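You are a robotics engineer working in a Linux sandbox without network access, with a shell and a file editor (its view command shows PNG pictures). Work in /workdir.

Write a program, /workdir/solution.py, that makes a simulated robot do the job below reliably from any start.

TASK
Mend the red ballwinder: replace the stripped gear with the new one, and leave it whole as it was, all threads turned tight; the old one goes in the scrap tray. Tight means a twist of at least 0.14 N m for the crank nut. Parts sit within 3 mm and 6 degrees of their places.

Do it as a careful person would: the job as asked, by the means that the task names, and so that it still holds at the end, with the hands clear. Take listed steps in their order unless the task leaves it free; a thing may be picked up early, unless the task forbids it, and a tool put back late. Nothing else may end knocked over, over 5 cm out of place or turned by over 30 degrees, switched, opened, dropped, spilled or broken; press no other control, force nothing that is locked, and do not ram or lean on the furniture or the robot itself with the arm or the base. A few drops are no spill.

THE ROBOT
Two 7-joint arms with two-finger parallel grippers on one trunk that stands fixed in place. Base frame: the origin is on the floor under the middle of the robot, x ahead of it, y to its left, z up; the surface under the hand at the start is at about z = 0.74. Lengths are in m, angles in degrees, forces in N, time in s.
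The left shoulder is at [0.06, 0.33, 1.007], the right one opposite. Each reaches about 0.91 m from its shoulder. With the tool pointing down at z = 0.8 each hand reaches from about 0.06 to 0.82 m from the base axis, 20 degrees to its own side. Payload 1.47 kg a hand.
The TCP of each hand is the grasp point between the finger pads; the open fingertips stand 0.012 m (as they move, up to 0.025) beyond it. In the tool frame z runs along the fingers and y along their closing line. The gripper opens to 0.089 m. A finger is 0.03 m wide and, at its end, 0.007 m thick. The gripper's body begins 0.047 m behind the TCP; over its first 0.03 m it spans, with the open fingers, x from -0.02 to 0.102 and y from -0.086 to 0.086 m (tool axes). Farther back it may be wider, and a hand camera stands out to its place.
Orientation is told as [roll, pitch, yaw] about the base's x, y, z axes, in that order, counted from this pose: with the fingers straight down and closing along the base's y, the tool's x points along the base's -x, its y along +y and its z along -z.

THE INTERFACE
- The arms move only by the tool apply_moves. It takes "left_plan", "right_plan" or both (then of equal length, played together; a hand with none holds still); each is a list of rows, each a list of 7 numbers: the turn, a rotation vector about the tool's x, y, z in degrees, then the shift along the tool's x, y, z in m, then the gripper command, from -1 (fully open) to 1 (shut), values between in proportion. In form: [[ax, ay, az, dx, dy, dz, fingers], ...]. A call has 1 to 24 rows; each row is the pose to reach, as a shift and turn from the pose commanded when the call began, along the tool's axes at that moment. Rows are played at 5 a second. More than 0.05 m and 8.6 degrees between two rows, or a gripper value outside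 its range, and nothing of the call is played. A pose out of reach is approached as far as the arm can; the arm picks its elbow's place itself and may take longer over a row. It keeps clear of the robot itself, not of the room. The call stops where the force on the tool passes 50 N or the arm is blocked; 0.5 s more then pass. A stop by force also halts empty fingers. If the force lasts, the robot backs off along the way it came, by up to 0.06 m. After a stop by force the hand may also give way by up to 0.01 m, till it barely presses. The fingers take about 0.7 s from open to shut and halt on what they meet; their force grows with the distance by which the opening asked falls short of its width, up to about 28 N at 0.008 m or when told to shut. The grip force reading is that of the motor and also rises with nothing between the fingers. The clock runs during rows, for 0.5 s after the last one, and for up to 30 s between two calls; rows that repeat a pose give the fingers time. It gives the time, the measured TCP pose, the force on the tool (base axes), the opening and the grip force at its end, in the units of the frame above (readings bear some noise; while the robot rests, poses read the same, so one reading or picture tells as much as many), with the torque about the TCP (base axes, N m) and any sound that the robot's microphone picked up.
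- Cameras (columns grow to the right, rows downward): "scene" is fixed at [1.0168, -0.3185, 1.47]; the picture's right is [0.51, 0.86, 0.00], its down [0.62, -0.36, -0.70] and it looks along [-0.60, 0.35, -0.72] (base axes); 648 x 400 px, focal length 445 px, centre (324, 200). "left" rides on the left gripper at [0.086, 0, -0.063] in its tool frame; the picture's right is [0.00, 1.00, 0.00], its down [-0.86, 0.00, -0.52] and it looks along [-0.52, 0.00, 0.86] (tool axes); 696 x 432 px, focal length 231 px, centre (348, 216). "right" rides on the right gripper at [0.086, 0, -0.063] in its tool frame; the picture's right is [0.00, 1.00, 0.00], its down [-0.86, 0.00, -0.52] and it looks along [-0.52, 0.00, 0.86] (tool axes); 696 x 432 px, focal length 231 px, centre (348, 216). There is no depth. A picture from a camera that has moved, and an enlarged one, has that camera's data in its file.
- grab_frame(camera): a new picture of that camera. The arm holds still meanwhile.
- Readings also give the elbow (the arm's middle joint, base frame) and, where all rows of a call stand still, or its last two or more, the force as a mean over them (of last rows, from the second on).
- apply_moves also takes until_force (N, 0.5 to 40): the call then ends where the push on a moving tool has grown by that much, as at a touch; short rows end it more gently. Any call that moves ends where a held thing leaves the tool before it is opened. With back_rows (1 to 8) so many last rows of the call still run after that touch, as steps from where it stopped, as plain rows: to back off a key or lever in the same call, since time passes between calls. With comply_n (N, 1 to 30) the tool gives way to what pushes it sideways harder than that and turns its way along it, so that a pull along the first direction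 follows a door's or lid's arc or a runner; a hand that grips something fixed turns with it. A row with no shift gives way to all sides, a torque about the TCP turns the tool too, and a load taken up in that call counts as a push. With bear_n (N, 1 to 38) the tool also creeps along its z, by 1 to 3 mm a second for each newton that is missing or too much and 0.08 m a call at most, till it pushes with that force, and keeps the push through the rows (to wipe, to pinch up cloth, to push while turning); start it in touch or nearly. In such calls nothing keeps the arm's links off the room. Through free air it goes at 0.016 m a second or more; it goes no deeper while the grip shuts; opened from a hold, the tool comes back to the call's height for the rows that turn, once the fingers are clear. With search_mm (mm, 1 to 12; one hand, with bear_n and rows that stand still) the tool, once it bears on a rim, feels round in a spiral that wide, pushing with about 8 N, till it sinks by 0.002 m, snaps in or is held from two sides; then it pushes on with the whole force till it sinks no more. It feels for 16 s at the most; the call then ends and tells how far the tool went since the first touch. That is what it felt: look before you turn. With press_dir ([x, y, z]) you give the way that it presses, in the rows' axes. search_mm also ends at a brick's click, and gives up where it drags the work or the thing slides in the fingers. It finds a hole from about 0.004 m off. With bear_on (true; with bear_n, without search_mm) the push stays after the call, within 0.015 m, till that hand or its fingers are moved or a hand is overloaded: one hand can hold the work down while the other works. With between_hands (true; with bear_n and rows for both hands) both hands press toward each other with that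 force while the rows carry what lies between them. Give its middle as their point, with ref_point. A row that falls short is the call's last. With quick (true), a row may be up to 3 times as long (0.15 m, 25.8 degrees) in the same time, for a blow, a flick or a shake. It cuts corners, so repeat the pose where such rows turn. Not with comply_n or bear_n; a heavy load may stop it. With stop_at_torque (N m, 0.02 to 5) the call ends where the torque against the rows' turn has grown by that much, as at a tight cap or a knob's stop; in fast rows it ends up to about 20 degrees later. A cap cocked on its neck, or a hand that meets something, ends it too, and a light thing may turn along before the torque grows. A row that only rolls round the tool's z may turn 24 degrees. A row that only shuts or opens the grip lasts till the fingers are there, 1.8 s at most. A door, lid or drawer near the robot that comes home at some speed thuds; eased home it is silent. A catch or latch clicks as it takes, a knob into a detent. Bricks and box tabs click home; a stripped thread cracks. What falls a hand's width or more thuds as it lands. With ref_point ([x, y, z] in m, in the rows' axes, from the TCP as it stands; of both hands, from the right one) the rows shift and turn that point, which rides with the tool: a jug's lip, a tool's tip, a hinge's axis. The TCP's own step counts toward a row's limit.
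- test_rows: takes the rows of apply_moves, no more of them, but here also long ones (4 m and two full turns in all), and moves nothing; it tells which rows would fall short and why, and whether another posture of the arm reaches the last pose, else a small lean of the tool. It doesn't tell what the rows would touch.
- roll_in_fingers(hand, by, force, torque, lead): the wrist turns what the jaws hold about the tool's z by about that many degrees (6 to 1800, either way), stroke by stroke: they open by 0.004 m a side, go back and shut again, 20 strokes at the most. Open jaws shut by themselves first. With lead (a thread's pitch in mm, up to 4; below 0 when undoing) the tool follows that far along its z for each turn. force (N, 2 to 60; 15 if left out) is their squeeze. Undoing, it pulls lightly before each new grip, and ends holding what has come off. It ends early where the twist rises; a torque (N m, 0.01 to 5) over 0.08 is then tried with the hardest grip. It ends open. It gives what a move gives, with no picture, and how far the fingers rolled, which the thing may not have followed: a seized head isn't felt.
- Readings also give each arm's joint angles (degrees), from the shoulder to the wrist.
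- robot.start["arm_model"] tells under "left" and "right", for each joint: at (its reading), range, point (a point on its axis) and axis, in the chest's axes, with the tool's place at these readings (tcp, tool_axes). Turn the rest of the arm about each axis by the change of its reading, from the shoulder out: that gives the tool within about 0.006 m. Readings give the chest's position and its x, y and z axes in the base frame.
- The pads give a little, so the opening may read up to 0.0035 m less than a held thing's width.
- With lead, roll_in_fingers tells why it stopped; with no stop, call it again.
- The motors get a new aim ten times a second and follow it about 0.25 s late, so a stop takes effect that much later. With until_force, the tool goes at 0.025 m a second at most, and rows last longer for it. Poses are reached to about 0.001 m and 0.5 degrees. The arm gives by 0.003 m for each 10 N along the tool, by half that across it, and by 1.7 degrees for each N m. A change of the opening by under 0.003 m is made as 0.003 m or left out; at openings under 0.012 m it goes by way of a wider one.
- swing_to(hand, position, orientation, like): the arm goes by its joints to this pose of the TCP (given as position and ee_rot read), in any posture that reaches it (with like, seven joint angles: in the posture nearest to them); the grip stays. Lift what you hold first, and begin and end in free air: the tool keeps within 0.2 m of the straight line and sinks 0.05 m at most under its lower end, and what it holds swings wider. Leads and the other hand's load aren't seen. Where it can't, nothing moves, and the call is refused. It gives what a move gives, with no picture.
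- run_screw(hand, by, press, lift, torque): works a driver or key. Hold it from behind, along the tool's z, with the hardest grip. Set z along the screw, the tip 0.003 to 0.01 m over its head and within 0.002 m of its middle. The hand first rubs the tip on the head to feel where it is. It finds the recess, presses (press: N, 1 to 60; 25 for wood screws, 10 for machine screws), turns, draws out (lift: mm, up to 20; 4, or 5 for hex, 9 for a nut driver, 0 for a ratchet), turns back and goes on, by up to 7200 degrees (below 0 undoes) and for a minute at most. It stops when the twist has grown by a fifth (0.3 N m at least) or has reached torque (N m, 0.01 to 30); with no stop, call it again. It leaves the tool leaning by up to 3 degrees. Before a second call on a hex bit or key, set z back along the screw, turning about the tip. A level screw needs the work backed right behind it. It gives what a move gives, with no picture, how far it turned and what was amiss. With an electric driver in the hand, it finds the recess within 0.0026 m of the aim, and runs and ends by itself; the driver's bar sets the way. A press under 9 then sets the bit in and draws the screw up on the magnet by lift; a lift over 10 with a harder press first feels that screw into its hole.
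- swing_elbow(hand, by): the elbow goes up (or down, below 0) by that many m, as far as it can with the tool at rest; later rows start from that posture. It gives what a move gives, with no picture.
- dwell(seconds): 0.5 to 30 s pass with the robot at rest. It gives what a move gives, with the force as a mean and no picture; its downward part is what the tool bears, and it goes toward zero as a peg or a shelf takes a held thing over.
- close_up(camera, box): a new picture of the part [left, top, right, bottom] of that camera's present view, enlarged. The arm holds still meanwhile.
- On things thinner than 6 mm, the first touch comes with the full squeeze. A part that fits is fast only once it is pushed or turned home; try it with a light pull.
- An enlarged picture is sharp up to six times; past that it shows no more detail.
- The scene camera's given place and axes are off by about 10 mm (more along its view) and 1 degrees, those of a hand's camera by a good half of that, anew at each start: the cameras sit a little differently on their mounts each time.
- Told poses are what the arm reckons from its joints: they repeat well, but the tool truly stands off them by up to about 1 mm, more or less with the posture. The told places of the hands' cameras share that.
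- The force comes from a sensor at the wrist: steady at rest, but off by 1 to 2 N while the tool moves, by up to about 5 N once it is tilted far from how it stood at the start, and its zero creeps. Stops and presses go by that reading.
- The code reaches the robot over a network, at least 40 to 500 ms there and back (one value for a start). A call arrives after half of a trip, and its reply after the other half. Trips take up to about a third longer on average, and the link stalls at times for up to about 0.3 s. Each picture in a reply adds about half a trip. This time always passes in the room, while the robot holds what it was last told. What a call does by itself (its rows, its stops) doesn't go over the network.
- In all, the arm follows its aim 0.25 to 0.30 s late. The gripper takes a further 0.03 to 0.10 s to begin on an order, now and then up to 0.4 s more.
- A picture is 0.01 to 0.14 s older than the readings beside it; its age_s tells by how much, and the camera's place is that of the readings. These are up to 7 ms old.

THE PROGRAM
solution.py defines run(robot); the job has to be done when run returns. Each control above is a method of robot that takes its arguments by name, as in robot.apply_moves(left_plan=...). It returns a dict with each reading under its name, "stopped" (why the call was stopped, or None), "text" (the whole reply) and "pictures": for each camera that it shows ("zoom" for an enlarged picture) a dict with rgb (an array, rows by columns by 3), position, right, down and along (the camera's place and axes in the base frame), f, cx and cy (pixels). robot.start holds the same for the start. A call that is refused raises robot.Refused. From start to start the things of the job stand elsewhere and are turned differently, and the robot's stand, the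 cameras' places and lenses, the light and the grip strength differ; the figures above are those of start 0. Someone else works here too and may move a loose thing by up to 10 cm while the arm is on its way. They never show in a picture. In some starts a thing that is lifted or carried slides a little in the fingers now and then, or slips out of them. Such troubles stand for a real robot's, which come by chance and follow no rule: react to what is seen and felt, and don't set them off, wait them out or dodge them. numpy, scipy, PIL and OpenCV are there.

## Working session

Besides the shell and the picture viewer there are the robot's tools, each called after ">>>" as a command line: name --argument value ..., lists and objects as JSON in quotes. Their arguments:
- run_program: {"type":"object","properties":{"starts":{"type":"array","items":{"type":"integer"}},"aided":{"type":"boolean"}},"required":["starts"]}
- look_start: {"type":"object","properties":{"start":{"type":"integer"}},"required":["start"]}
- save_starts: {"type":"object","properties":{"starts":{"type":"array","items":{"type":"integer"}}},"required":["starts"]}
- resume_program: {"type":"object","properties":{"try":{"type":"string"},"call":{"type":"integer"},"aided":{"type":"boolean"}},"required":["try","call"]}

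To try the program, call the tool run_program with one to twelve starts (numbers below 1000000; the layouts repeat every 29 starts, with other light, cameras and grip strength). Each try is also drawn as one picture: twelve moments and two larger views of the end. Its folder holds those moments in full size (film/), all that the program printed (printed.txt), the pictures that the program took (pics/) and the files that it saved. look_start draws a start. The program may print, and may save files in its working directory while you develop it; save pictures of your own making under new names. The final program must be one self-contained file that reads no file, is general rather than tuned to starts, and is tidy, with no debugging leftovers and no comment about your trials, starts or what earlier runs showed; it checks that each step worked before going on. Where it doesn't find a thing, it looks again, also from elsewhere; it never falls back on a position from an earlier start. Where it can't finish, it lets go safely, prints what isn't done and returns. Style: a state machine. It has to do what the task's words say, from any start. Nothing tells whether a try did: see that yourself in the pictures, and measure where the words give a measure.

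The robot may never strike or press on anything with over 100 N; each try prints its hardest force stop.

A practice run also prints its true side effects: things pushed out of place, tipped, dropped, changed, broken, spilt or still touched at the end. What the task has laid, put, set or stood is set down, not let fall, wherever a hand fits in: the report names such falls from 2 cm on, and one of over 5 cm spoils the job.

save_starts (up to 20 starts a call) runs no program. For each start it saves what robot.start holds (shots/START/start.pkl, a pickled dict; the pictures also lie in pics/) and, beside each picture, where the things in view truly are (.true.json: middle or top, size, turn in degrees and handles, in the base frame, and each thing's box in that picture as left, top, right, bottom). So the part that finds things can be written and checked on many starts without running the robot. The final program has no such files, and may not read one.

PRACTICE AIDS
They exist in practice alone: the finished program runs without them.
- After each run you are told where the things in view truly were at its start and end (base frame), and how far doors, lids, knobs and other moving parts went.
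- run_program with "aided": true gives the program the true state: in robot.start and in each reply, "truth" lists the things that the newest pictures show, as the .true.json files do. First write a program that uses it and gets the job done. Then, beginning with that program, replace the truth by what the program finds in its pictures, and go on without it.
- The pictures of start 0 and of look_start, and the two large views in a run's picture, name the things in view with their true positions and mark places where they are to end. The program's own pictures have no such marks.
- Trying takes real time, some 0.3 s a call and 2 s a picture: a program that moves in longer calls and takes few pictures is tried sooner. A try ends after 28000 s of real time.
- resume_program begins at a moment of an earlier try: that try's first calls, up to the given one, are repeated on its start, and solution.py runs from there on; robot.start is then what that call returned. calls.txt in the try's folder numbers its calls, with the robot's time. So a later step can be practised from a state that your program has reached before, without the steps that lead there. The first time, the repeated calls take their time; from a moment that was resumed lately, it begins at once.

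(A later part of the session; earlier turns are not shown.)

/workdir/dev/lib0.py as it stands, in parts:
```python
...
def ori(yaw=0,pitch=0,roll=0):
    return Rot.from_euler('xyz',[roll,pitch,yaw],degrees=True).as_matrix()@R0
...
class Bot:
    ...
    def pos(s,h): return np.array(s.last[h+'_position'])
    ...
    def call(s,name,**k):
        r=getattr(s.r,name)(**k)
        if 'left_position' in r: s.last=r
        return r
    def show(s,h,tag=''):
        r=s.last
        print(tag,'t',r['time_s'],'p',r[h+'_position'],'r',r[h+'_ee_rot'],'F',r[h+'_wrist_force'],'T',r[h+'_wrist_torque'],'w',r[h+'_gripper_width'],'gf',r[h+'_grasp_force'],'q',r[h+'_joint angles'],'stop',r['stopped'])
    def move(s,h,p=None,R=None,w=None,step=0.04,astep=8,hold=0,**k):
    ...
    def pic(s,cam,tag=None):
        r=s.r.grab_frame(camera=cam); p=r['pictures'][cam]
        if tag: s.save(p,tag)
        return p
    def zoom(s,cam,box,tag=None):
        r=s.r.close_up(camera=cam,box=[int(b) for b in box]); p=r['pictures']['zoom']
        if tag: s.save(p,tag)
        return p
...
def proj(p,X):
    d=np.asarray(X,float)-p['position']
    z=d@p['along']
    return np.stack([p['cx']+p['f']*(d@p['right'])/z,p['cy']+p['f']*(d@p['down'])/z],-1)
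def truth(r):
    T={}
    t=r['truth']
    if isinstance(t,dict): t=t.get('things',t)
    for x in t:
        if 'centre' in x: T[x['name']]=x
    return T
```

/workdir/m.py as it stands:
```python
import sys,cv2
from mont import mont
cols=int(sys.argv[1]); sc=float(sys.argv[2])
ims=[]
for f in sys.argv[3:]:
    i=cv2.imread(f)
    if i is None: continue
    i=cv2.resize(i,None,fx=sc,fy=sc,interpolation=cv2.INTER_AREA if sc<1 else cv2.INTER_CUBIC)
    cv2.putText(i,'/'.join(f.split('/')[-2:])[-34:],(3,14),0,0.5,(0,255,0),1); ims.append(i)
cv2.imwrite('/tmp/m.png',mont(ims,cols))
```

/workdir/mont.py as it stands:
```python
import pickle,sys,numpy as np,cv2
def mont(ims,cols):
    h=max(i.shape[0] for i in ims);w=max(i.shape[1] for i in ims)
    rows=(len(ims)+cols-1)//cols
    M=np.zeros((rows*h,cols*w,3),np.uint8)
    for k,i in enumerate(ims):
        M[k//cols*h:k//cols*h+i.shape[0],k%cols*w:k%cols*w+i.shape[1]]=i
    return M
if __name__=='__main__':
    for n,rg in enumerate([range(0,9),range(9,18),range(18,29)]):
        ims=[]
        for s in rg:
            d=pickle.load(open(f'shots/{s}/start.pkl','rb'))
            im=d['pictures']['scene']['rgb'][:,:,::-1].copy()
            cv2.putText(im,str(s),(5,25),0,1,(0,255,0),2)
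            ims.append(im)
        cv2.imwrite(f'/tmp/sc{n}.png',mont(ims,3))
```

View /tmp/m.png

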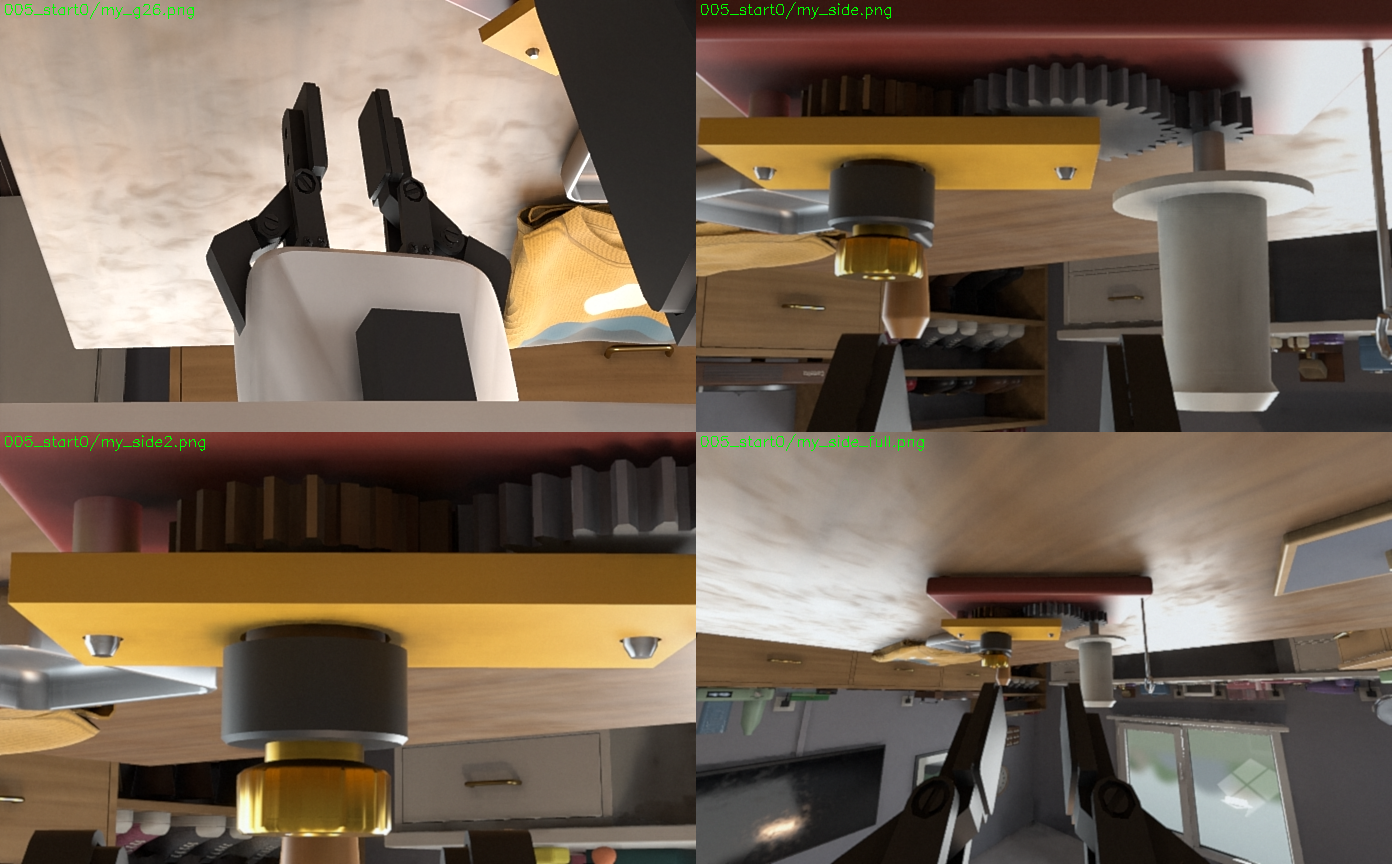

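```bash
cd /workdir; cat >> dev/lib0.py <<'E'
def tip(w): return 0.0253-(0.0485-np.sqrt(0.0485**2-((w-0.023)/2)**2))
def extra(r):
    L=r['text'].split('\n'); i=[k for k,l in enumerate(L) if l.startswith('chest axes')]
    return ' | '.join(L[i[0]+1:]) if i else r['text']
def look(b,h,X,tag,dist,yaw,pitch,half=0.05):
    R=ori(yaw,pitch)
    along=R@np.array([-0.517,0,0.856])
    cam=X-along*dist
    p=cam-R@np.array([0.086,0,-0.063])
    r=b.move(h,p,R); b.show(h,tag)
    return snap(b,h,X,tag,half)
def snap(b,h,X,tag,half=0.05):
    P=b.pic(h,tag+'_full'); dist=(X-P['position'])@P['along']
    u=proj(P,X); k=half/dist*P['f']; H,W=P['rgb'].shape[:2]
    return b.zoom(h,[max(0,u[0]-k*1.6),max(0,u[1]-k),min(W,u[0]+k*1.6),min(H,u[1]+k)],tag)
def tr(r,*names):
    T=truth(r)
    for n in names:
        if n in T: print('      ',n,T[n]['centre'],T[n]['yaw'],T[n]['tilt'],T[n]['foot_top_z'])
E
cat > dev/e3.py <<'E'
def run(robot):
    b=Bot(robot)
    T=truth(robot.start)
    nut=np.array(T['crank nut']['centre']); yaw=T['crank nut']['yaw']
    b.move('left',[0.35,0.35,1.05])
    h='right'
    R=ori(yaw-90)
    b.move(h,[nut[0],nut[1],0.88],R,w=0.036)
    b.move(h,[nut[0],nut[1],0.8075+tip(0.026)],R,step=0.01); b.show(h,'at')
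    snap(b,h,nut,'n0',0.03)
    for i in range(10):
        r=b.call('roll_in_fingers',hand=h,by=-240,force=25,lead=-1.5,torque=0.5); b.show(h,'roll'); print(extra(r)); 
        if i==0: print(r['text'],r.keys())
        r2=robot.grab_frame(camera=h); tr(r2,'crank nut','ballwinder base','ballwinder crank')
        snap(b,h,nut,f'n{i+1}',0.03)
        if r[h+'_gripper_width']<0.028: break
E
cat dev/lib0.py dev/e3.py > solution.py
```

```text
(no output)
```

>>> run_program --starts '[0]' --aided true

```text
start 0: the program ran to its end; ended at 260 s after 45 calls; force stops 0; side effects: baller nut is still touched; picture: runs/006_start0/film.png
truly, at the start (base frame, m): ballwinder base middle [0.572, -0.045, 0.798], turned 55.0 degrees; new gear middle [0.601, 0.236, 0.765], turned -50.0 degrees; gear guard middle [0.552, -0.074, 0.78], turned 55.0 degrees; ballwinder crank middle [0.562, -0.092, 0.81], turned 55.0 degrees; crank nut middle [0.547, -0.082, 0.81], turned 55.0 degrees; scrap tray top [0.648, -0.279, 0.744], turned 88.0 degrees; scrap tray middle [0.648, -0.279, 0.75], turned 88.0 degrees; small yellow t-shirt middle [0.678, -0.47, 0.751], its own corners (two of the hem, then the upper outer ends) [[0.644, -0.363, 0.754], [0.72, -0.359, 0.748], [0.743, -0.436, 0.749], [0.611, -0.444, 0.751]], the middle of its top edge [0.667, -0.359, 0.75], 27% lying open
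truly, at the end (base frame, m): ballwinder base middle [0.572, -0.045, 0.798], turned 55.0 degrees; new gear middle [0.601, 0.236, 0.765], turned -50.0 degrees; gear guard middle [0.552, -0.074, 0.78], turned 55.0 degrees; ballwinder crank middle [0.563, -0.093, 0.81], turned 55.0 degrees; crank nut middle [0.546, -0.082, 0.823], turned -79.0 degrees; scrap tray top [0.648, -0.279, 0.744], turned 88.0 degrees; scrap tray middle [0.648, -0.279, 0.75], turned 88.0 degrees; repair board middle [0.635, 0.203, 0.751], turned 96.0 degrees; small yellow t-shirt middle [0.678, -0.47, 0.751], its own corners (two of the hem, then the upper outer ends) [[0.644, -0.363, 0.754], [0.72, -0.359, 0.748], [0.743, -0.436, 0.749], [0.611, -0.444, 0.751]], the middle of its top edge [0.667, -0.359, 0.75], 27% lying open
0.0, -0.5] T [0.0, 0.06, -0.01] w 0.0384 gf 0.0 q [149.8, -53.1, -106.8, 104.0, -55.1, 68.8, -24.0] stop None
fingers rolled: -240.0 | strokes: 3
       crank nut [0.547, -0.082, 0.814] 160.0 0 [0.807, 0.822]
       ballwinder base [0.572, -0.045, 0.798] 55.0 0 [0.74, 0.856]
       ballwinder crank [0.563, -0.093, 0.81] 55.0 5 [0.782, 0.837]
roll t 162.2 p [0.547, -0.0816, 0.8384] r [-0.9, 0.3, -34.4] F [0.9, 0.1, -0.2] T [-0.02, 0.13, 0.0] w 0.0384 gf 0.0 q [148.1, -60.2, -100.8, 102.8, -61.8, 75.2, -81.6] stop None
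fingers rolled: -240.0 | strokes: 3
       crank nut [0.547, -0.082, 0.815] 40.0 0 [0.808, 0.823]
       ballwinder base [0.572, -0.045, 0.798] 55.0 0 [0.74, 0.856]
       ballwinder crank [0.563, -0.093, 0.81] 55.0 5 [0.782, 0.838]
roll t 183.0 p [0.547, -0.0815, 0.8391] r [-0.5, 1.3, 25.8] F [0.8, 0.1, 0.0] T [-0.01, 0.11, 0.0] w 0.0384 gf 0.1 q [147.6, -66.5, -96.0, 101.9, -67.4, 81.2, -139.7] stop None
fingers rolled: -240.0 | strokes: 2
       crank nut [0.547, -0.082, 0.816] -80.0 0 [0.808, 0.823]
       ballwinder base [0.572, -0.045, 0.798] 55.0 0 [0.74, 0.856]
       ballwinder crank [0.563, -0.093, 0.81] 55.0 6 [0.782, 0.838]
roll t 215.8 p [0.547, -0.0817, 0.8395] r [-0.7, -1.0, -94.2] F [0.9, -0.2, 0.0] T [0.02, 0.13, 0.0] w 0.0384 gf 0.0 q [150.0, -53.8, -106.2, 103.2, -55.7, 70.5, -24.3] stop None
fingers rolled: -240.0 | strokes: 3
       crank nut [0.547, -0.082, 0.817] 161.0 0 [0.809, 0.824]
       ballwinder base [0.572, -0.045, 0.798] 55.0 0 [0.74, 0.856]
       ballwinder crank [0.563, -0.093, 0.81] 55.0 6 [0.782, 0.838]
roll t 240.2 p [0.5467, -0.0811, 0.8407] r [-1.2, 0.1, -34.0] F [0.6, -0.1, 0.3] T [0.01, 0.09, 0.0] w 0.0384 gf 0.0 q [148.2, -60.8, -100.1, 102.5, -62.4, 76.4, -81.6] stop None
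fingers rolled: -240.0 | strokes: 3
       crank nut [0.547, -0.082, 0.818] 41.0 0 [0.81, 0.825]
       ballwinder base [0.572, -0.045, 0.798] 55.0 0 [0.74, 0.856]
       ballwinder crank [0.563, -0.093, 0.81] 55.0 6 [0.782, 0.838]
roll t 258.9 p [0.547, -0.0816, 0.8462] r [-0.6, 1.0, 26.0] F [0.4, 0.3, -0.1] T [-0.04, 0.06, 0.0] w 0.0252 gf 27.3 q [147.4, -66.3, -95.0, 101.8, -67.4, 81.9, -139.7] stop it has come off its thread and is still held
fingers rolled: -240.0 | strokes: 2 | stopped: it has come off its thread and is still held
       crank nut [0.547, -0.082, 0.823] -79.0 3 [0.815, 0.832]
       ballwinder base [0.572, -0.045, 0.798] 55.0 0 [0.74, 0.856]
       ballwinder crank [0.563, -0.093, 0.81] 55.0 6 [0.782, 0.838]
```

```bash
cd /workdir; cat runs/006_start0/printed.txt | cut -c1-220 | grep -v '^left\|^right_\|^chest' | head -60; cat runs/006_start0/calls.txt | tail -8; python3 m.py 2 1 runs/006_start0/my_n{0,0_full,9,10}.png
```

```text
at t 5.8 p [0.5471, -0.0816, 0.8332] r [0.2, 0.0, -35.1] F [0.1, 0.1, 0.0] T [0.0, 0.02, 0.01] w 0.036 gf 0.1 q [159.1, -37.6, -124.4, 106.9, -37.5, 55.7, -93.3] stop None
roll t 27.1 p [0.547, -0.0816, 0.8341] r [0.3, -0.1, 25.1] F [0.3, -0.2, -0.3] T [0.04, 0.04, 0.0] w 0.0392 gf 0.1 q [147.9, -57.4, -103.4, 104.5, -59.8, 70.8, -141.8] stop None
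fingers rolled: -240.0 | strokes: 2
time_s: 27.1
fingers rolled: -240.0
strokes: 2 dict_keys(['stopped', 'text', 'time_s', 'left_position', 'left_ee_rot', 'left_wrist_force', 'left_mean force', 'left_wrist_torque', 'left_gripper_width', 'left_grasp_force', 'left_joint angles', 'left_elbow', 
       crank nut [0.547, -0.082, 0.811] -80.0 0 [0.803, 0.818]
       ballwinder base [0.572, -0.045, 0.798] 55.0 0 [0.74, 0.856]
       ballwinder crank [0.562, -0.093, 0.81] 55.0 3 [0.784, 0.837]
roll t 60.1 p [0.5468, -0.0817, 0.8348] r [-0.2, 0.4, -94.7] F [0.6, -0.1, -0.2] T [0.02, 0.08, 0.0] w 0.0384 gf 0.1 q [150.5, -49.7, -110.0, 105.2, -51.8, 64.8, -25.9] stop None
fingers rolled: -240.0 | strokes: 3
       crank nut [0.547, -0.082, 0.812] 160.0 0 [0.804, 0.819]
       ballwinder base [0.572, -0.045, 0.798] 55.0 0 [0.74, 0.856]
       ballwinder crank [0.563, -0.093, 0.81] 55.0 5 [0.783, 0.837]
roll t 84.5 p [0.5468, -0.0818, 0.8353] r [-0.1, 0.6, -34.9] F [0.7, 0.3, -0.2] T [-0.04, 0.12, -0.01] w 0.0384 gf 0.0 q [147.7, -58.9, -102.1, 103.8, -60.7, 72.7, -81.6] stop None
fingers rolled: -240.0 | strokes: 3
       crank nut [0.547, -0.082, 0.813] 40.0 0 [0.805, 0.82]
       ballwinder base [0.572, -0.045, 0.798] 55.0 0 [0.74, 0.856]
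       ballwinder crank [0.563, -0.093, 0.81] 55.0 5 [0.783, 0.837]
roll t 105.3 p [0.5472, -0.0816, 0.8363] r [0.0, 0.4, 25.1] F [0.3, 0.1, -0.1] T [-0.02, 0.05, 0.0] w 0.0384 gf 0.0 q [146.8, -66.0, -96.6, 103.0, -67.3, 79.1, -139.0] stop None
fingers rolled: -240.0 | strokes: 2
       crank nut [0.547, -0.082, 0.813] -80.0 0 [0.806, 0.821]
       ballwinder base [0.572, -0.045, 0.798] 55.0 0 [0.74, 0.856]
       ballwinder crank [0.563, -0.093, 0.81] 55.0 5 [0.782, 0.837]
roll t 137.9 p [0.5468, -0.081, 0.8376] r [-0.5, -0.3, -94.9] F [0.4, 0.0, -0.5] T [0.0, 0.06, -0.01] w 0.0384 gf 0.0 q [149.8, -53.1, -106.8, 104.0, -55.1, 68.8, -24.0] stop None
fingers rolled: -240.0 | strokes: 3
       crank nut [0.547, -0.082, 0.814] 160.0 0 [0.807, 0.822]
       ballwinder base [0.572, -0.045, 0.798] 55.0 0 [0.74, 0.856]
       ballwinder crank [0.563, -0.093, 0.81] 55.0 5 [0.782, 0.837]
roll t 162.2 p [0.547, -0.0816, 0.8384] r [-0.9, 0.3, -34.4] F [0.9, 0.1, -0.2] T [-0.02, 0.13, 0.0] w 0.0384 gf 0.0 q [148.1, -60.2, -100.8, 102.8, -61.8, 75.2, -81.6] stop None
fingers rolled: -240.0 | strokes: 3
       crank nut [0.547, -0.082, 0.815] 40.0 0 [0.808, 0.823]
       ballwinder base [0.572, -0.045, 0.798] 55.0 0 [0.74, 0.856]
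       ballwinder crank [0.563, -0.093, 0.81] 55.0 5 [0.782, 0.838]
roll t 183.0 p [0.547, -0.0815, 0.8391] r [-0.5, 1.3, 25.8] F [0.8, 0.1, 0.0] T [-0.01, 0.11, 0.0] w 0.0384 gf 0.1 q [147.6, -66.5, -96.0, 101.9, -67.4, 81.2, -139.7] stop None
fingers rolled: -240.0 | strokes: 2
       crank nut [0.547, -0.082, 0.816] -80.0 0 [0.808, 0.823]
       ballwinder base [0.572, -0.045, 0.798] 55.0 0 [0.74, 0.856]
       ballwinder crank [0.563, -0.093, 0.81] 55.0 6 [0.782, 0.838]
roll t 215.8 p [0.547, -0.0817, 0.8395] r [-0.7, -1.0, -94.2] F [0.9, -0.2, 0.0] T [0.02, 0.13, 0.0] w 0.0384 gf 0.0 q [150.0, -53.8, -106.2, 103.2, -55.7, 70.5, -24.3] stop None
fingers rolled: -240.0 | strokes: 3
       crank nut [0.547, -0.082, 0.817] 161.0 0 [0.809, 0.824]
       ballwinder base [0.572, -0.045, 0.798] 55.0 0 [0.74, 0.856]
       ballwinder crank [0.563, -0.093, 0.81] 55.0 6 [0.782, 0.838]
roll t 240.2 p [0.5467, -0.0811, 0.8407] r [-1.2, 0.1, -34.0] F [0.6, -0.1, 0.3] T [0.01, 0.09, 0.0] w 0.0384 gf 0.0 q [148.2, -60.8, -100.1, 102.5, -62.4, 76.4, -81.6] stop None
fingers rolled: -240.0 | strokes: 3
       crank nut [0.547, -0.082, 0.818] 41.0 0 [0.81, 0.825]
       ballwinder base [0.572, -0.045, 0.798] 55.0 0 [0.74, 0.856]
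       ballwinder crank [0.563, -0.093, 0.81] 55.0 6 [0.782, 0.838]
roll t 258.9 p [0.547, -0.0816, 0.8462] r [-0.6, 1.0, 26.0] F [0.4, 0.3, -0.1] T [-0.04, 0.06, 0.0] w 0.0252 gf 27.3 q [147.4, -66.3, -95.0, 101.8, -67.4, 81.9, -139.7] stop it has come off its thread and is still held
fingers rolled: -240.0 | strokes: 2 | stopped: it has come off its thread and is still held
       crank nut [0.547, -0.082, 0.823] -79.0 3 [0.815, 0.832]
       ballwinder base [0.572, -0.045, 0.798] 55.0 0 [0.74, 0.856]
       ballwinder crank [0.563, -0.093, 0.81] 55.0 6 [0.782, 0.838]
38 240.2 s roll_in_fingers
39 240.3 s grab_frame
40 240.6 s grab_frame
41 240.9 s close_up
42 258.9 s roll_in_fingers
43 259.1 s grab_frame
44 259.4 s grab_frame
45 259.6 s close_up
```

View /tmp/m.png

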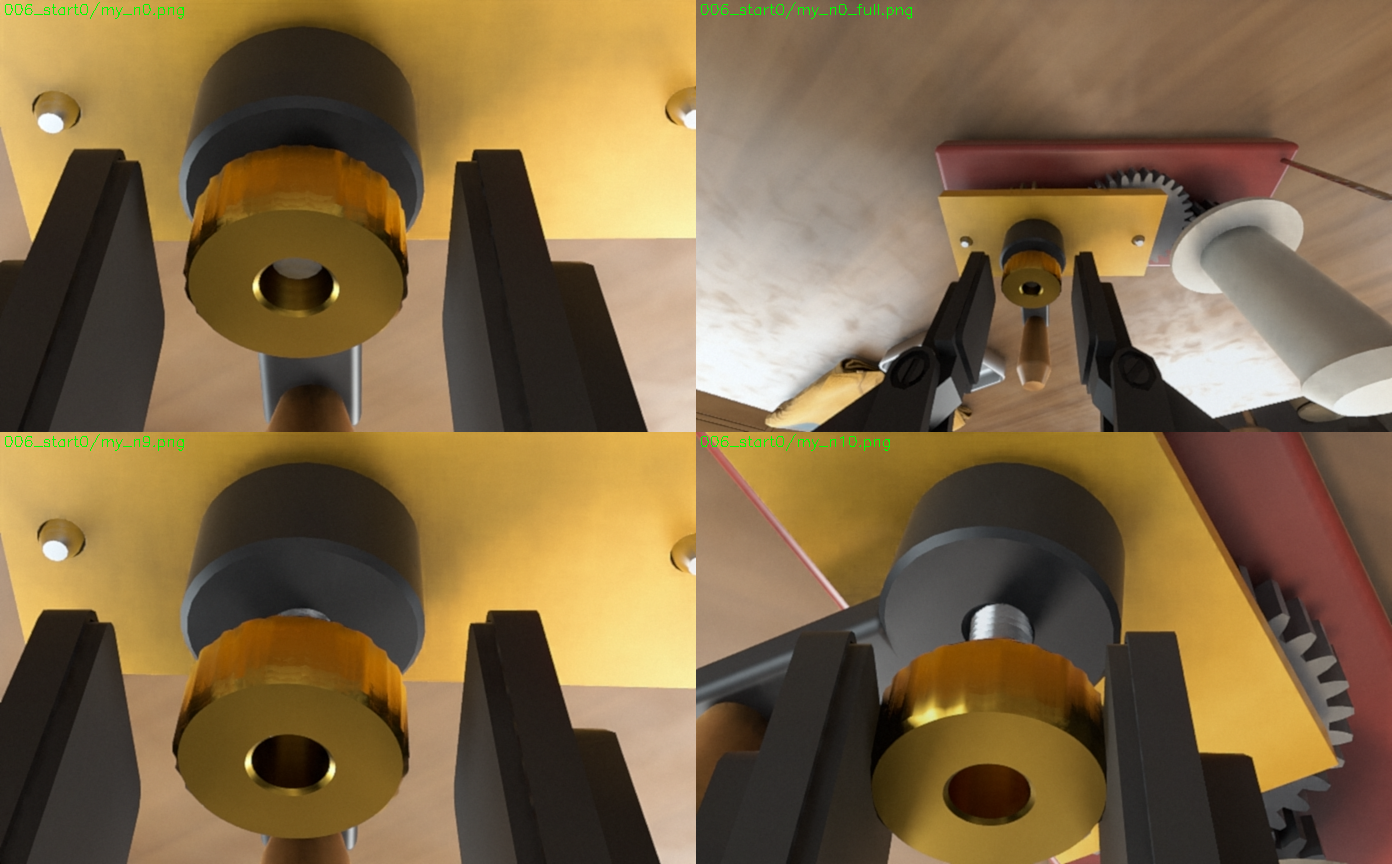

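```bash
cd /workdir; cat > dev/e4.py <<'E'
def run(robot):
    b=Bot(robot); h='right'; b.g[h]=1
    S=np.array([0.547,-0.082,0.0]); yaw=55
    def at(xy,z): return np.array([xy[0],xy[1],z])
    def st(tag,*n):
        b.show(h,tag); print('   ',extra(b.last)); tr(robot.grab_frame(camera=h),*n)
    R=ori(yaw-90)
    b.move(h,at(S,0.89),step=0.01); st('lift','crank nut')
    snap(b,h,b.pos(h)-[0,0,0.02],'nut_in',0.03)
    P1=[0.45,-0.25]
    b.move(h,at(P1,0.89),R)
    b.move(h,at(P1,0.785),R)
    b.move(h,at(P1,0.76),R,until_force=3,step=0.002); st('down','crank nut')
    b.move(h,w=0.04,hold=3); b.move(h,at(P1,0.89)); st('up','crank nut')
    look(b,h,at(S,0.80),'bare1',0.16,yaw-90,0,0.04)
    look(b,h,at(S,0.80),'bare1s',0.2,yaw,-35,0.04)
    b.move(h,at(S,0.89),R,w=0.044)
    b.move(h,at(S,0.7885+tip(0.032)),R,step=0.01); st('at crank','ballwinder crank')
    b.move(h,w=0,hold=3); st('gripped','ballwinder crank')
    snap(b,h,at(S,0.795),'cr0',0.04)
    b.move(h,at(S,0.85),step=0.004); st('lift','ballwinder crank','stripped gear','gear guard')
    b.move(h,at(S,0.89))
    snap(b,h,b.pos(h)-[0,0,0.02],'cr_in',0.04)
    P2=[0.42,-0.13]
    b.move(h,at(P2,0.89),R)
    b.move(h,at(P2,0.785),R)
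    b.move(h,at(P2,0.755),R,until_force=3,step=0.002); st('down','ballwinder crank')
    b.move(h,w=0.046,hold=3); b.move(h,at(P2,0.89)); st('up','ballwinder crank')
    look(b,h,at(P2,0.76),'crank_t',0.16,yaw-90,0,0.04)
    look(b,h,at(P2,0.76),'crank_ts',0.22,yaw,-30,0.04)
    b.move(h,at(P2,0.89),R)
    look(b,h,at(S,0.79),'bare2',0.16,yaw-90,0,0.04)
    look(b,h,at(S,0.79),'bare2t',0.18,yaw-90,25,0.04)
    b.move(h,at(S,0.89),R)
    R2=ori(yaw)
    G=S+0.0095*np.array([np.cos(np.radians(yaw)),np.sin(np.radians(yaw)),0])
    b.move(h,at(G,0.89),R2,w=0.066)
    b.move(h,at(G,0.7755+tip(0.054)),R2,step=0.01); st('at guard','gear guard')
    snap(b,h,at(S,0.78),'gu0',0.05)
    b.move(h,w=0,hold=3); st('gripped','gear guard')
    b.move(h,at(G,0.85),step=0.004); st('lift','gear guard','stripped gear')
    b.move(h,at(G,0.89))
    snap(b,h,b.pos(h)-[0,0,0.02],'gu_in',0.05)
    P3=[0.55,-0.22]
    b.move(h,at(P3,0.89))
    b.move(h,at(P3,0.78))
    b.move(h,at(P3,0.755),until_force=3,step=0.002); st('down','gear guard')
    b.move(h,w=0.066,hold=3); b.move(h,at(P3,0.89)); st('up','gear guard')
    look(b,h,at(P3,0.748),'guard_t',0.2,yaw-90,25,0.05)
    b.move(h,at(S,0.9),R)
    look(b,h,at(G,0.78),'bare3',0.16,yaw-90,0,0.04)
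    look(b,h,at(G,0.78),'bare3t',0.18,yaw-90,25,0.04)
    b.move(h,at(S,0.9),R)
    look(b,h,at(G,0.78),'bare3s',0.22,yaw-90,-45,0.04)
    b.move(h,at(S,0.9),R,w=0.034)
    b.move(h,at(S,0.7745+tip(0.022)),R,step=0.01); st('at gear','stripped gear')
    b.move(h,w=0,hold=3); st('gripped','stripped gear')
    snap(b,h,at(S,0.78),'ge0',0.04)
    b.move(h,at(S,0.86),step=0.004); st('lift','stripped gear')
    b.move(h,at(S,0.89))
    snap(b,h,b.pos(h)-[0,0,0.025],'ge_in',0.04)
    P4=[0.648,-0.279]
    b.move(h,at(P4,0.89))
    b.move(h,at(P4,0.795))
    b.move(h,at(P4,0.765),until_force=3,step=0.002); st('down','stripped gear')
    b.move(h,w=0.034,hold=3); b.move(h,at(P4,0.89)); st('up','stripped gear')
    look(b,h,at(P4,0.76),'old_t',0.18,0,20,0.04)
    b.move(h,at(S,0.9),R,w=0.088)
    look(b,h,at(G,0.78),'bare4',0.16,yaw-90,0,0.04)
    look(b,h,at(G,0.78),'bare4t',0.18,yaw-90,25,0.04)
    b.move(h,at(S,0.9),R,w=0.03)
    look(b,h,at(G,0.78),'bare4s',0.22,yaw-90,-45,0.04)
    b.move(h,at(S,0.9),R)
E
cat dev/lib0.py dev/e4.py > solution.py
```

```text
(no output)
```

>>> resume_program --try "006_start0" --call 42 --aided true

```text
start 0: the program ran to its end; ended at 390 s after 117 calls; force stops 0; side effects: none; picture: runs/007_start0/film.png
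truly, at the start (base frame, m): ballwinder base middle [0.572, -0.045, 0.798], turned 55.0 degrees; new gear middle [0.601, 0.236, 0.765], turned -50.0 degrees; gear guard middle [0.552, -0.074, 0.78], turned 55.0 degrees; ballwinder crank middle [0.562, -0.092, 0.81], turned 55.0 degrees; crank nut middle [0.547, -0.082, 0.81], turned 55.0 degrees; scrap tray top [0.648, -0.279, 0.744], turned 88.0 degrees; scrap tray middle [0.648, -0.279, 0.75], turned 88.0 degrees; small yellow t-shirt middle [0.678, -0.47, 0.751], its own corners (two of the hem, then the upper outer ends) [[0.644, -0.363, 0.754], [0.72, -0.359, 0.748], [0.743, -0.436, 0.749], [0.611, -0.444, 0.751]], the middle of its top edge [0.667, -0.359, 0.75], 27% lying open
truly, at the end (base frame, m): ballwinder base middle [0.572, -0.045, 0.798], turned 55.0 degrees; new gear middle [0.601, 0.236, 0.765], turned -50.0 degrees; gear guard middle [0.55, -0.22, 0.744], turned 55.0 degrees; ballwinder crank middle [0.438, -0.145, 0.764], turned 55.0 degrees; crank nut middle [0.45, -0.25, 0.747], turned -140.0 degrees; stripped gear middle [0.648, -0.278, 0.76], turned 58.0 degrees; scrap tray top [0.648, -0.279, 0.744], turned 88.0 degrees; scrap tray middle [0.648, -0.279, 0.75], turned 88.0 degrees; repair board middle [0.635, 0.203, 0.751], turned 96.0 degrees; small yellow t-shirt middle [0.678, -0.47, 0.751], its own corners (two of the hem, then the upper outer ends) [[0.644, -0.363, 0.754], [0.72, -0.359, 0.748], [0.743, -0.436, 0.749], [0.611, -0.444, 0.751]], the middle of its top edge [0.667, -0.359, 0.75], 27% lying open
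, 77.7, -64.3, 101.1, -90.1] stop None
bare3s t 350.8 p [0.4625, -0.0114, 0.8493] r [-0.3, -44.9, -34.5] F [0.5, 0.4, 0.7] T [-0.01, 0.11, -0.08] w 0.0664 gf 0.0 q [171.0, -61.8, -96.8, 116.9, -96.6, 106.1, -42.4] stop None
at gear t 356.2 p [0.5468, -0.0827, 0.8] r [-0.2, -0.3, -35.4] F [0.5, 0.2, 0.2] T [-0.02, 0.09, 0.0] w 0.0344 gf 0.1 q [146.2, -83.2, -89.1, 103.9, -83.4, 89.5, -74.6] stop None
    
       stripped gear [0.546, -0.082, 0.779] 56.0 0 [0.763, 0.795]
gripped t 358.4 p [0.547, -0.0825, 0.8] r [-0.2, -0.3, -35.4] F [1.3, 1.8, 0.5] T [0.0, 0.08, 0.0] w 0.024 gf 28.0 q [146.2, -83.2, -89.1, 103.9, -83.5, 89.5, -74.5] stop None
    
       stripped gear [0.546, -0.082, 0.779] 58.0 0 [0.763, 0.795]
lift t 363.0 p [0.5477, -0.082, 0.8595] r [-0.2, -0.4, -35.5] F [0.6, 0.0, 0.1] T [0.0, 0.09, -0.01] w 0.024 gf 28.1 q [146.8, -79.4, -83.6, 101.5, -78.6, 94.3, -75.2] stop None
    
       stripped gear [0.547, -0.082, 0.838] 58.0 0 [0.822, 0.855]
down t 371.7 p [0.6481, -0.2787, 0.781] r [-0.2, -0.4, -35.4] F [0.4, 0.3, 0.8] T [0.0, 0.08, -0.01] w 0.024 gf 28.0 q [131.7, -87.1, -89.6, 92.6, -87.5, 90.5, -100.3] stop stopped in row 10 (right hand): the force on the tool changed by as much as was asked; the commanded pose now lies on the row's line, as far along as the tool got
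    stopped in row 10 (right hand): the force on the tool changed by as much as was asked; the commanded pose now lies on the row's line, as far along as the tool got
       stripped gear [0.648, -0.278, 0.76] 58.0 0 [0.744, 0.776]
up t 375.8 p [0.6483, -0.2798, 0.8898] r [-0.2, -0.4, -35.4] F [0.5, 0.1, 0.3] T [0.0, 0.08, -0.01] w 0.034 gf 0.0 q [133.2, -79.1, -81.4, 88.1, -79.6, 98.9, -101.7] stop None
    
       stripped gear [0.648, -0.278, 0.76] 58.0 0 [0.744, 0.776]
old_t t 377.9 p [0.6721, -0.2796, 0.8469] r [0.1, 20.1, -0.1] F [0.8, -0.1, 0.3] T [0.03, 0.08, 0.0] w 0.034 gf 0.1 q [160.9, -81.0, -89.7, 41.9, -75.5, 115.3, -154.3] stop None
bare4 t 381.6 p [0.5555, -0.0765, 0.8541] r [-0.1, 0.1, -34.7] F [0.4, 0.5, 0.6] T [-0.05, 0.06, 0.0] w 0.088 gf 0.1 q [148.5, -80.2, -84.2, 99.1, -79.3, 94.2, -76.8] stop None
bare4t t 383.6 p [0.5787, -0.0926, 0.8653] r [0.2, 25.4, -35.1] F [0.6, 0.6, -0.1] T [-0.05, 0.1, 0.05] w 0.088 gf 0.0 q [151.9, -86.8, -81.2, 77.3, -63.0, 100.6, -90.9] stop None
bare4s t 387.7 p [0.4636, -0.0125, 0.8495] r [0.0, -45.0, -35.0] F [0.7, 0.5, 0.4] T [-0.03, 0.1, -0.09] w 0.03 gf 0.1 q [171.1, -60.7, -97.5, 116.8, -95.9, 105.1, -42.1] stop None
```

```bash
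cd /workdir; cat runs/007_start0/printed.txt | sed 's/ q \[[^]]*\]//' | cut -c1-170 | grep -v '^ *$' | head -70; python3 m.py 3 0.9 runs/007_start0/my_{nut_in,bare1,bare1s,cr0,cr_in,crank_t,crank_ts,bare2,bare2t}.png; cp /tmp/m.png /tmp/m1.png;  python3 m.py 3 0.9 runs/007_start0/my_{gu0,gu_in,guard_t,bare3,bare3t,bare3s,ge0,ge_in,old_t,bare4,bare4t,bare4s}.png
```

```text
lift t 260.6 p [0.5476, -0.082, 0.8904] r [-0.6, 1.1, 25.9] F [0.4, 0.2, 0.1] T [-0.02, 0.06, -0.01] w 0.0252 gf 28.3 stop None
       crank nut [0.547, -0.082, 0.868] -79.0 3 [0.86, 0.876]
down t 267.7 p [0.4505, -0.2506, 0.7702] r [0.0, -0.3, -35.1] F [0.8, 0.1, 0.4] T [-0.06, 0.09, 0.0] w 0.0252 gf 27.6 stop stopped in row 10 (right hand): the force on th
    stopped in row 10 (right hand): the force on the tool changed by as much as was asked; the commanded pose now lies on the row's line, as far along as the tool got
       crank nut [0.45, -0.25, 0.748] -140.0 1 [0.74, 0.755]
up t 271.0 p [0.4497, -0.2508, 0.8901] r [0.1, -0.4, -35.1] F [0.7, 0.1, -0.2] T [-0.03, 0.1, -0.01] w 0.0404 gf 0.1 stop None
       crank nut [0.45, -0.25, 0.747] -140.0 0 [0.74, 0.755]
bare1 t 272.9 p [0.5504, -0.0838, 0.8739] r [-0.1, 0.1, -35.2] F [0.7, 0.0, 0.1] T [-0.01, 0.08, 0.0] w 0.0404 gf 0.0 stop None
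bare1s t 276.6 p [0.5023, -0.144, 0.8793] r [0.1, -35.3, 55.2] F [0.4, 0.3, -0.1] T [-0.05, 0.1, 0.0] w 0.0404 gf 0.1 stop None
at crank t 282.5 p [0.5468, -0.082, 0.8131] r [0.1, 0.1, -34.6] F [0.5, 0.2, 0.1] T [-0.02, 0.08, 0.0] w 0.0444 gf 0.1 stop None
       ballwinder crank [0.563, -0.093, 0.81] 55.0 6 [0.782, 0.838]
gripped t 284.4 p [0.5466, -0.0818, 0.8131] r [0.1, 0.1, -34.5] F [0.5, 0.3, 0.0] T [-0.02, 0.06, 0.0] w 0.0316 gf 27.9 stop None
       ballwinder crank [0.563, -0.093, 0.81] 56.0 6 [0.782, 0.838]
lift t 287.9 p [0.5471, -0.082, 0.8507] r [0.1, 0.1, -34.6] F [0.4, 0.1, -0.1] T [-0.01, 0.07, 0.0] w 0.0316 gf 27.8 stop None
       ballwinder crank [0.563, -0.093, 0.847] 56.0 6 [0.819, 0.875]
       stripped gear [0.546, -0.082, 0.779] 56.0 0 [0.763, 0.795]
       gear guard [0.552, -0.074, 0.78] 55.0 0 [0.776, 0.784]
down t 295.3 p [0.4204, -0.1302, 0.7676] r [-0.2, 0.0, -35.1] F [0.3, 0.1, 0.5] T [-0.01, 0.06, 0.0] w 0.0316 gf 27.7 stop stopped in row 11 (right hand): the force on th
    stopped in row 11 (right hand): the force on the tool changed by as much as was asked; the commanded pose now lies on the row's line, as far along as the tool got
       ballwinder crank [0.436, -0.141, 0.764] 55.0 5 [0.736, 0.792]
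up t 298.7 p [0.4191, -0.1312, 0.8908] r [-0.1, -0.1, -35.2] F [0.4, -0.1, 0.3] T [0.01, 0.06, -0.01] w 0.0456 gf 0.1 stop None
       ballwinder crank [0.438, -0.145, 0.764] 55.0 13 [0.731, 0.796]
crank_t t 300.1 p [0.4222, -0.1308, 0.8326] r [-0.1, 0.0, -34.5] F [0.0, 0.5, 0.3] T [-0.05, 0.02, -0.01] w 0.0456 gf 0.1 stop None
crank_ts t 303.8 p [0.3704, -0.201, 0.8552] r [0.1, -30.1, 54.9] F [0.9, 0.2, -0.3] T [-0.01, 0.14, 0.03] w 0.0456 gf 0.1 stop None
bare2 t 308.9 p [0.5499, -0.084, 0.8627] r [-0.3, 0.4, -35.2] F [0.8, 0.2, 0.4] T [0.0, 0.1, -0.01] w 0.0456 gf 0.0 stop None
bare2t t 311.1 p [0.5724, -0.1008, 0.8752] r [0.4, 24.9, -34.5] F [0.8, -0.3, 0.1] T [0.04, 0.1, 0.01] w 0.0456 gf 0.1 stop None
at guard t 319.1 p [0.5521, -0.0737, 0.7978] r [-0.2, 0.1, 55.1] F [0.4, 0.1, 0.1] T [0.0, 0.06, -0.01] w 0.0656 gf 0.1 stop None
       gear guard [0.552, -0.074, 0.78] 55.0 0 [0.776, 0.784]
gripped t 321.6 p [0.5522, -0.0738, 0.7982] r [-0.2, 0.0, 55.1] F [0.6, 0.2, 0.2] T [-0.01, 0.06, -0.01] w 0.054 gf 27.7 stop None
       gear guard [0.552, -0.074, 0.78] 55.0 0 [0.776, 0.784]
lift t 325.1 p [0.553, -0.075, 0.8505] r [-0.2, 0.0, 55.1] F [0.5, 0.3, -0.3] T [-0.04, 0.08, 0.0] w 0.054 gf 27.5 stop None
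       gear guard [0.553, -0.075, 0.832] 55.0 0 [0.828, 0.836]
       stripped gear [0.546, -0.082, 0.779] 56.0 0 [0.763, 0.795]
down t 333.5 p [0.5505, -0.22, 0.7627] r [-0.2, 0.0, 55.1] F [0.5, -0.2, 0.7] T [0.05, 0.07, 0.0] w 0.054 gf 28.1 stop stopped in row 12 (right hand): the force on the to
    stopped in row 12 (right hand): the force on the tool changed by as much as was asked; the commanded pose now lies on the row's line, as far along as the tool got
       gear guard [0.551, -0.22, 0.744] 55.0 0 [0.74, 0.749]
up t 337.9 p [0.5499, -0.2211, 0.8902] r [-0.2, -0.1, 55.1] F [0.8, 0.1, 0.2] T [0.0, 0.12, 0.0] w 0.0664 gf 0.0 stop None
       gear guard [0.55, -0.22, 0.744] 55.0 0 [0.74, 0.748]
guard_t t 341.2 p [0.5742, -0.2371, 0.854] r [0.1, 24.9, -35.1] F [0.9, 0.4, 0.1] T [-0.03, 0.13, 0.05] w 0.0664 gf 0.1 stop None
bare3 t 344.7 p [0.5548, -0.0767, 0.8539] r [0.0, 0.1, -34.8] F [0.6, 0.1, 0.3] T [0.0, 0.1, 0.0] w 0.0664 gf 0.0 stop None
bare3t t 346.7 p [0.5785, -0.0923, 0.8649] r [0.0, 24.8, -35.3] F [0.6, 0.3, 0.3] T [-0.04, 0.09, 0.02] w 0.0664 gf 0.0 stop None
bare3s t 350.8 p [0.4625, -0.0114, 0.8493] r [-0.3, -44.9, -34.5] F [0.5, 0.4, 0.7] T [-0.01, 0.11, -0.08] w 0.0664 gf 0.0 stop None
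at gear t 356.2 p [0.5468, -0.0827, 0.8] r [-0.2, -0.3, -35.4] F [0.5, 0.2, 0.2] T [-0.02, 0.09, 0.0] w 0.0344 gf 0.1 stop None
       stripped gear [0.546, -0.082, 0.779] 56.0 0 [0.763, 0.795]
gripped t 358.4 p [0.547, -0.0825, 0.8] r [-0.2, -0.3, -35.4] F [1.3, 1.8, 0.5] T [0.0, 0.08, 0.0] w 0.024 gf 28.0 stop None
       stripped gear [0.546, -0.082, 0.779] 58.0 0 [0.763, 0.795]
lift t 363.0 p [0.5477, -0.082, 0.8595] r [-0.2, -0.4, -35.5] F [0.6, 0.0, 0.1] T [0.0, 0.09, -0.01] w 0.024 gf 28.1 stop None
       stripped gear [0.547, -0.082, 0.838] 58.0 0 [0.822, 0.855]
down t 371.7 p [0.6481, -0.2787, 0.781] r [-0.2, -0.4, -35.4] F [0.4, 0.3, 0.8] T [0.0, 0.08, -0.01] w 0.024 gf 28.0 stop stopped in row 10 (right hand): the force on the
    stopped in row 10 (right hand): the force on the tool changed by as much as was asked; the commanded pose now lies on the row's line, as far along as the tool got
       stripped gear [0.648, -0.278, 0.76] 58.0 0 [0.744, 0.776]
up t 375.8 p [0.6483, -0.2798, 0.8898] r [-0.2, -0.4, -35.4] F [0.5, 0.1, 0.3] T [0.0, 0.08, -0.01] w 0.034 gf 0.0 stop None
       stripped gear [0.648, -0.278, 0.76] 58.0 0 [0.744, 0.776]
old_t t 377.9 p [0.6721, -0.2796, 0.8469] r [0.1, 20.1, -0.1] F [0.8, -0.1, 0.3] T [0.03, 0.08, 0.0] w 0.034 gf 0.1 stop None
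bare4 t 381.6 p [0.5555, -0.0765, 0.8541] r [-0.1, 0.1, -34.7] F [0.4, 0.5, 0.6] T [-0.05, 0.06, 0.0] w 0.088 gf 0.1 stop None
bare4t t 383.6 p [0.5787, -0.0926, 0.8653] r [0.2, 25.4, -35.1] F [0.6, 0.6, -0.1] T [-0.05, 0.1, 0.05] w 0.088 gf 0.0 stop None
bare4s t 387.7 p [0.4636, -0.0125, 0.8495] r [0.0, -45.0, -35.0] F [0.7, 0.5, 0.4] T [-0.03, 0.1, -0.09] w 0.03 gf 0.1 stop None
```

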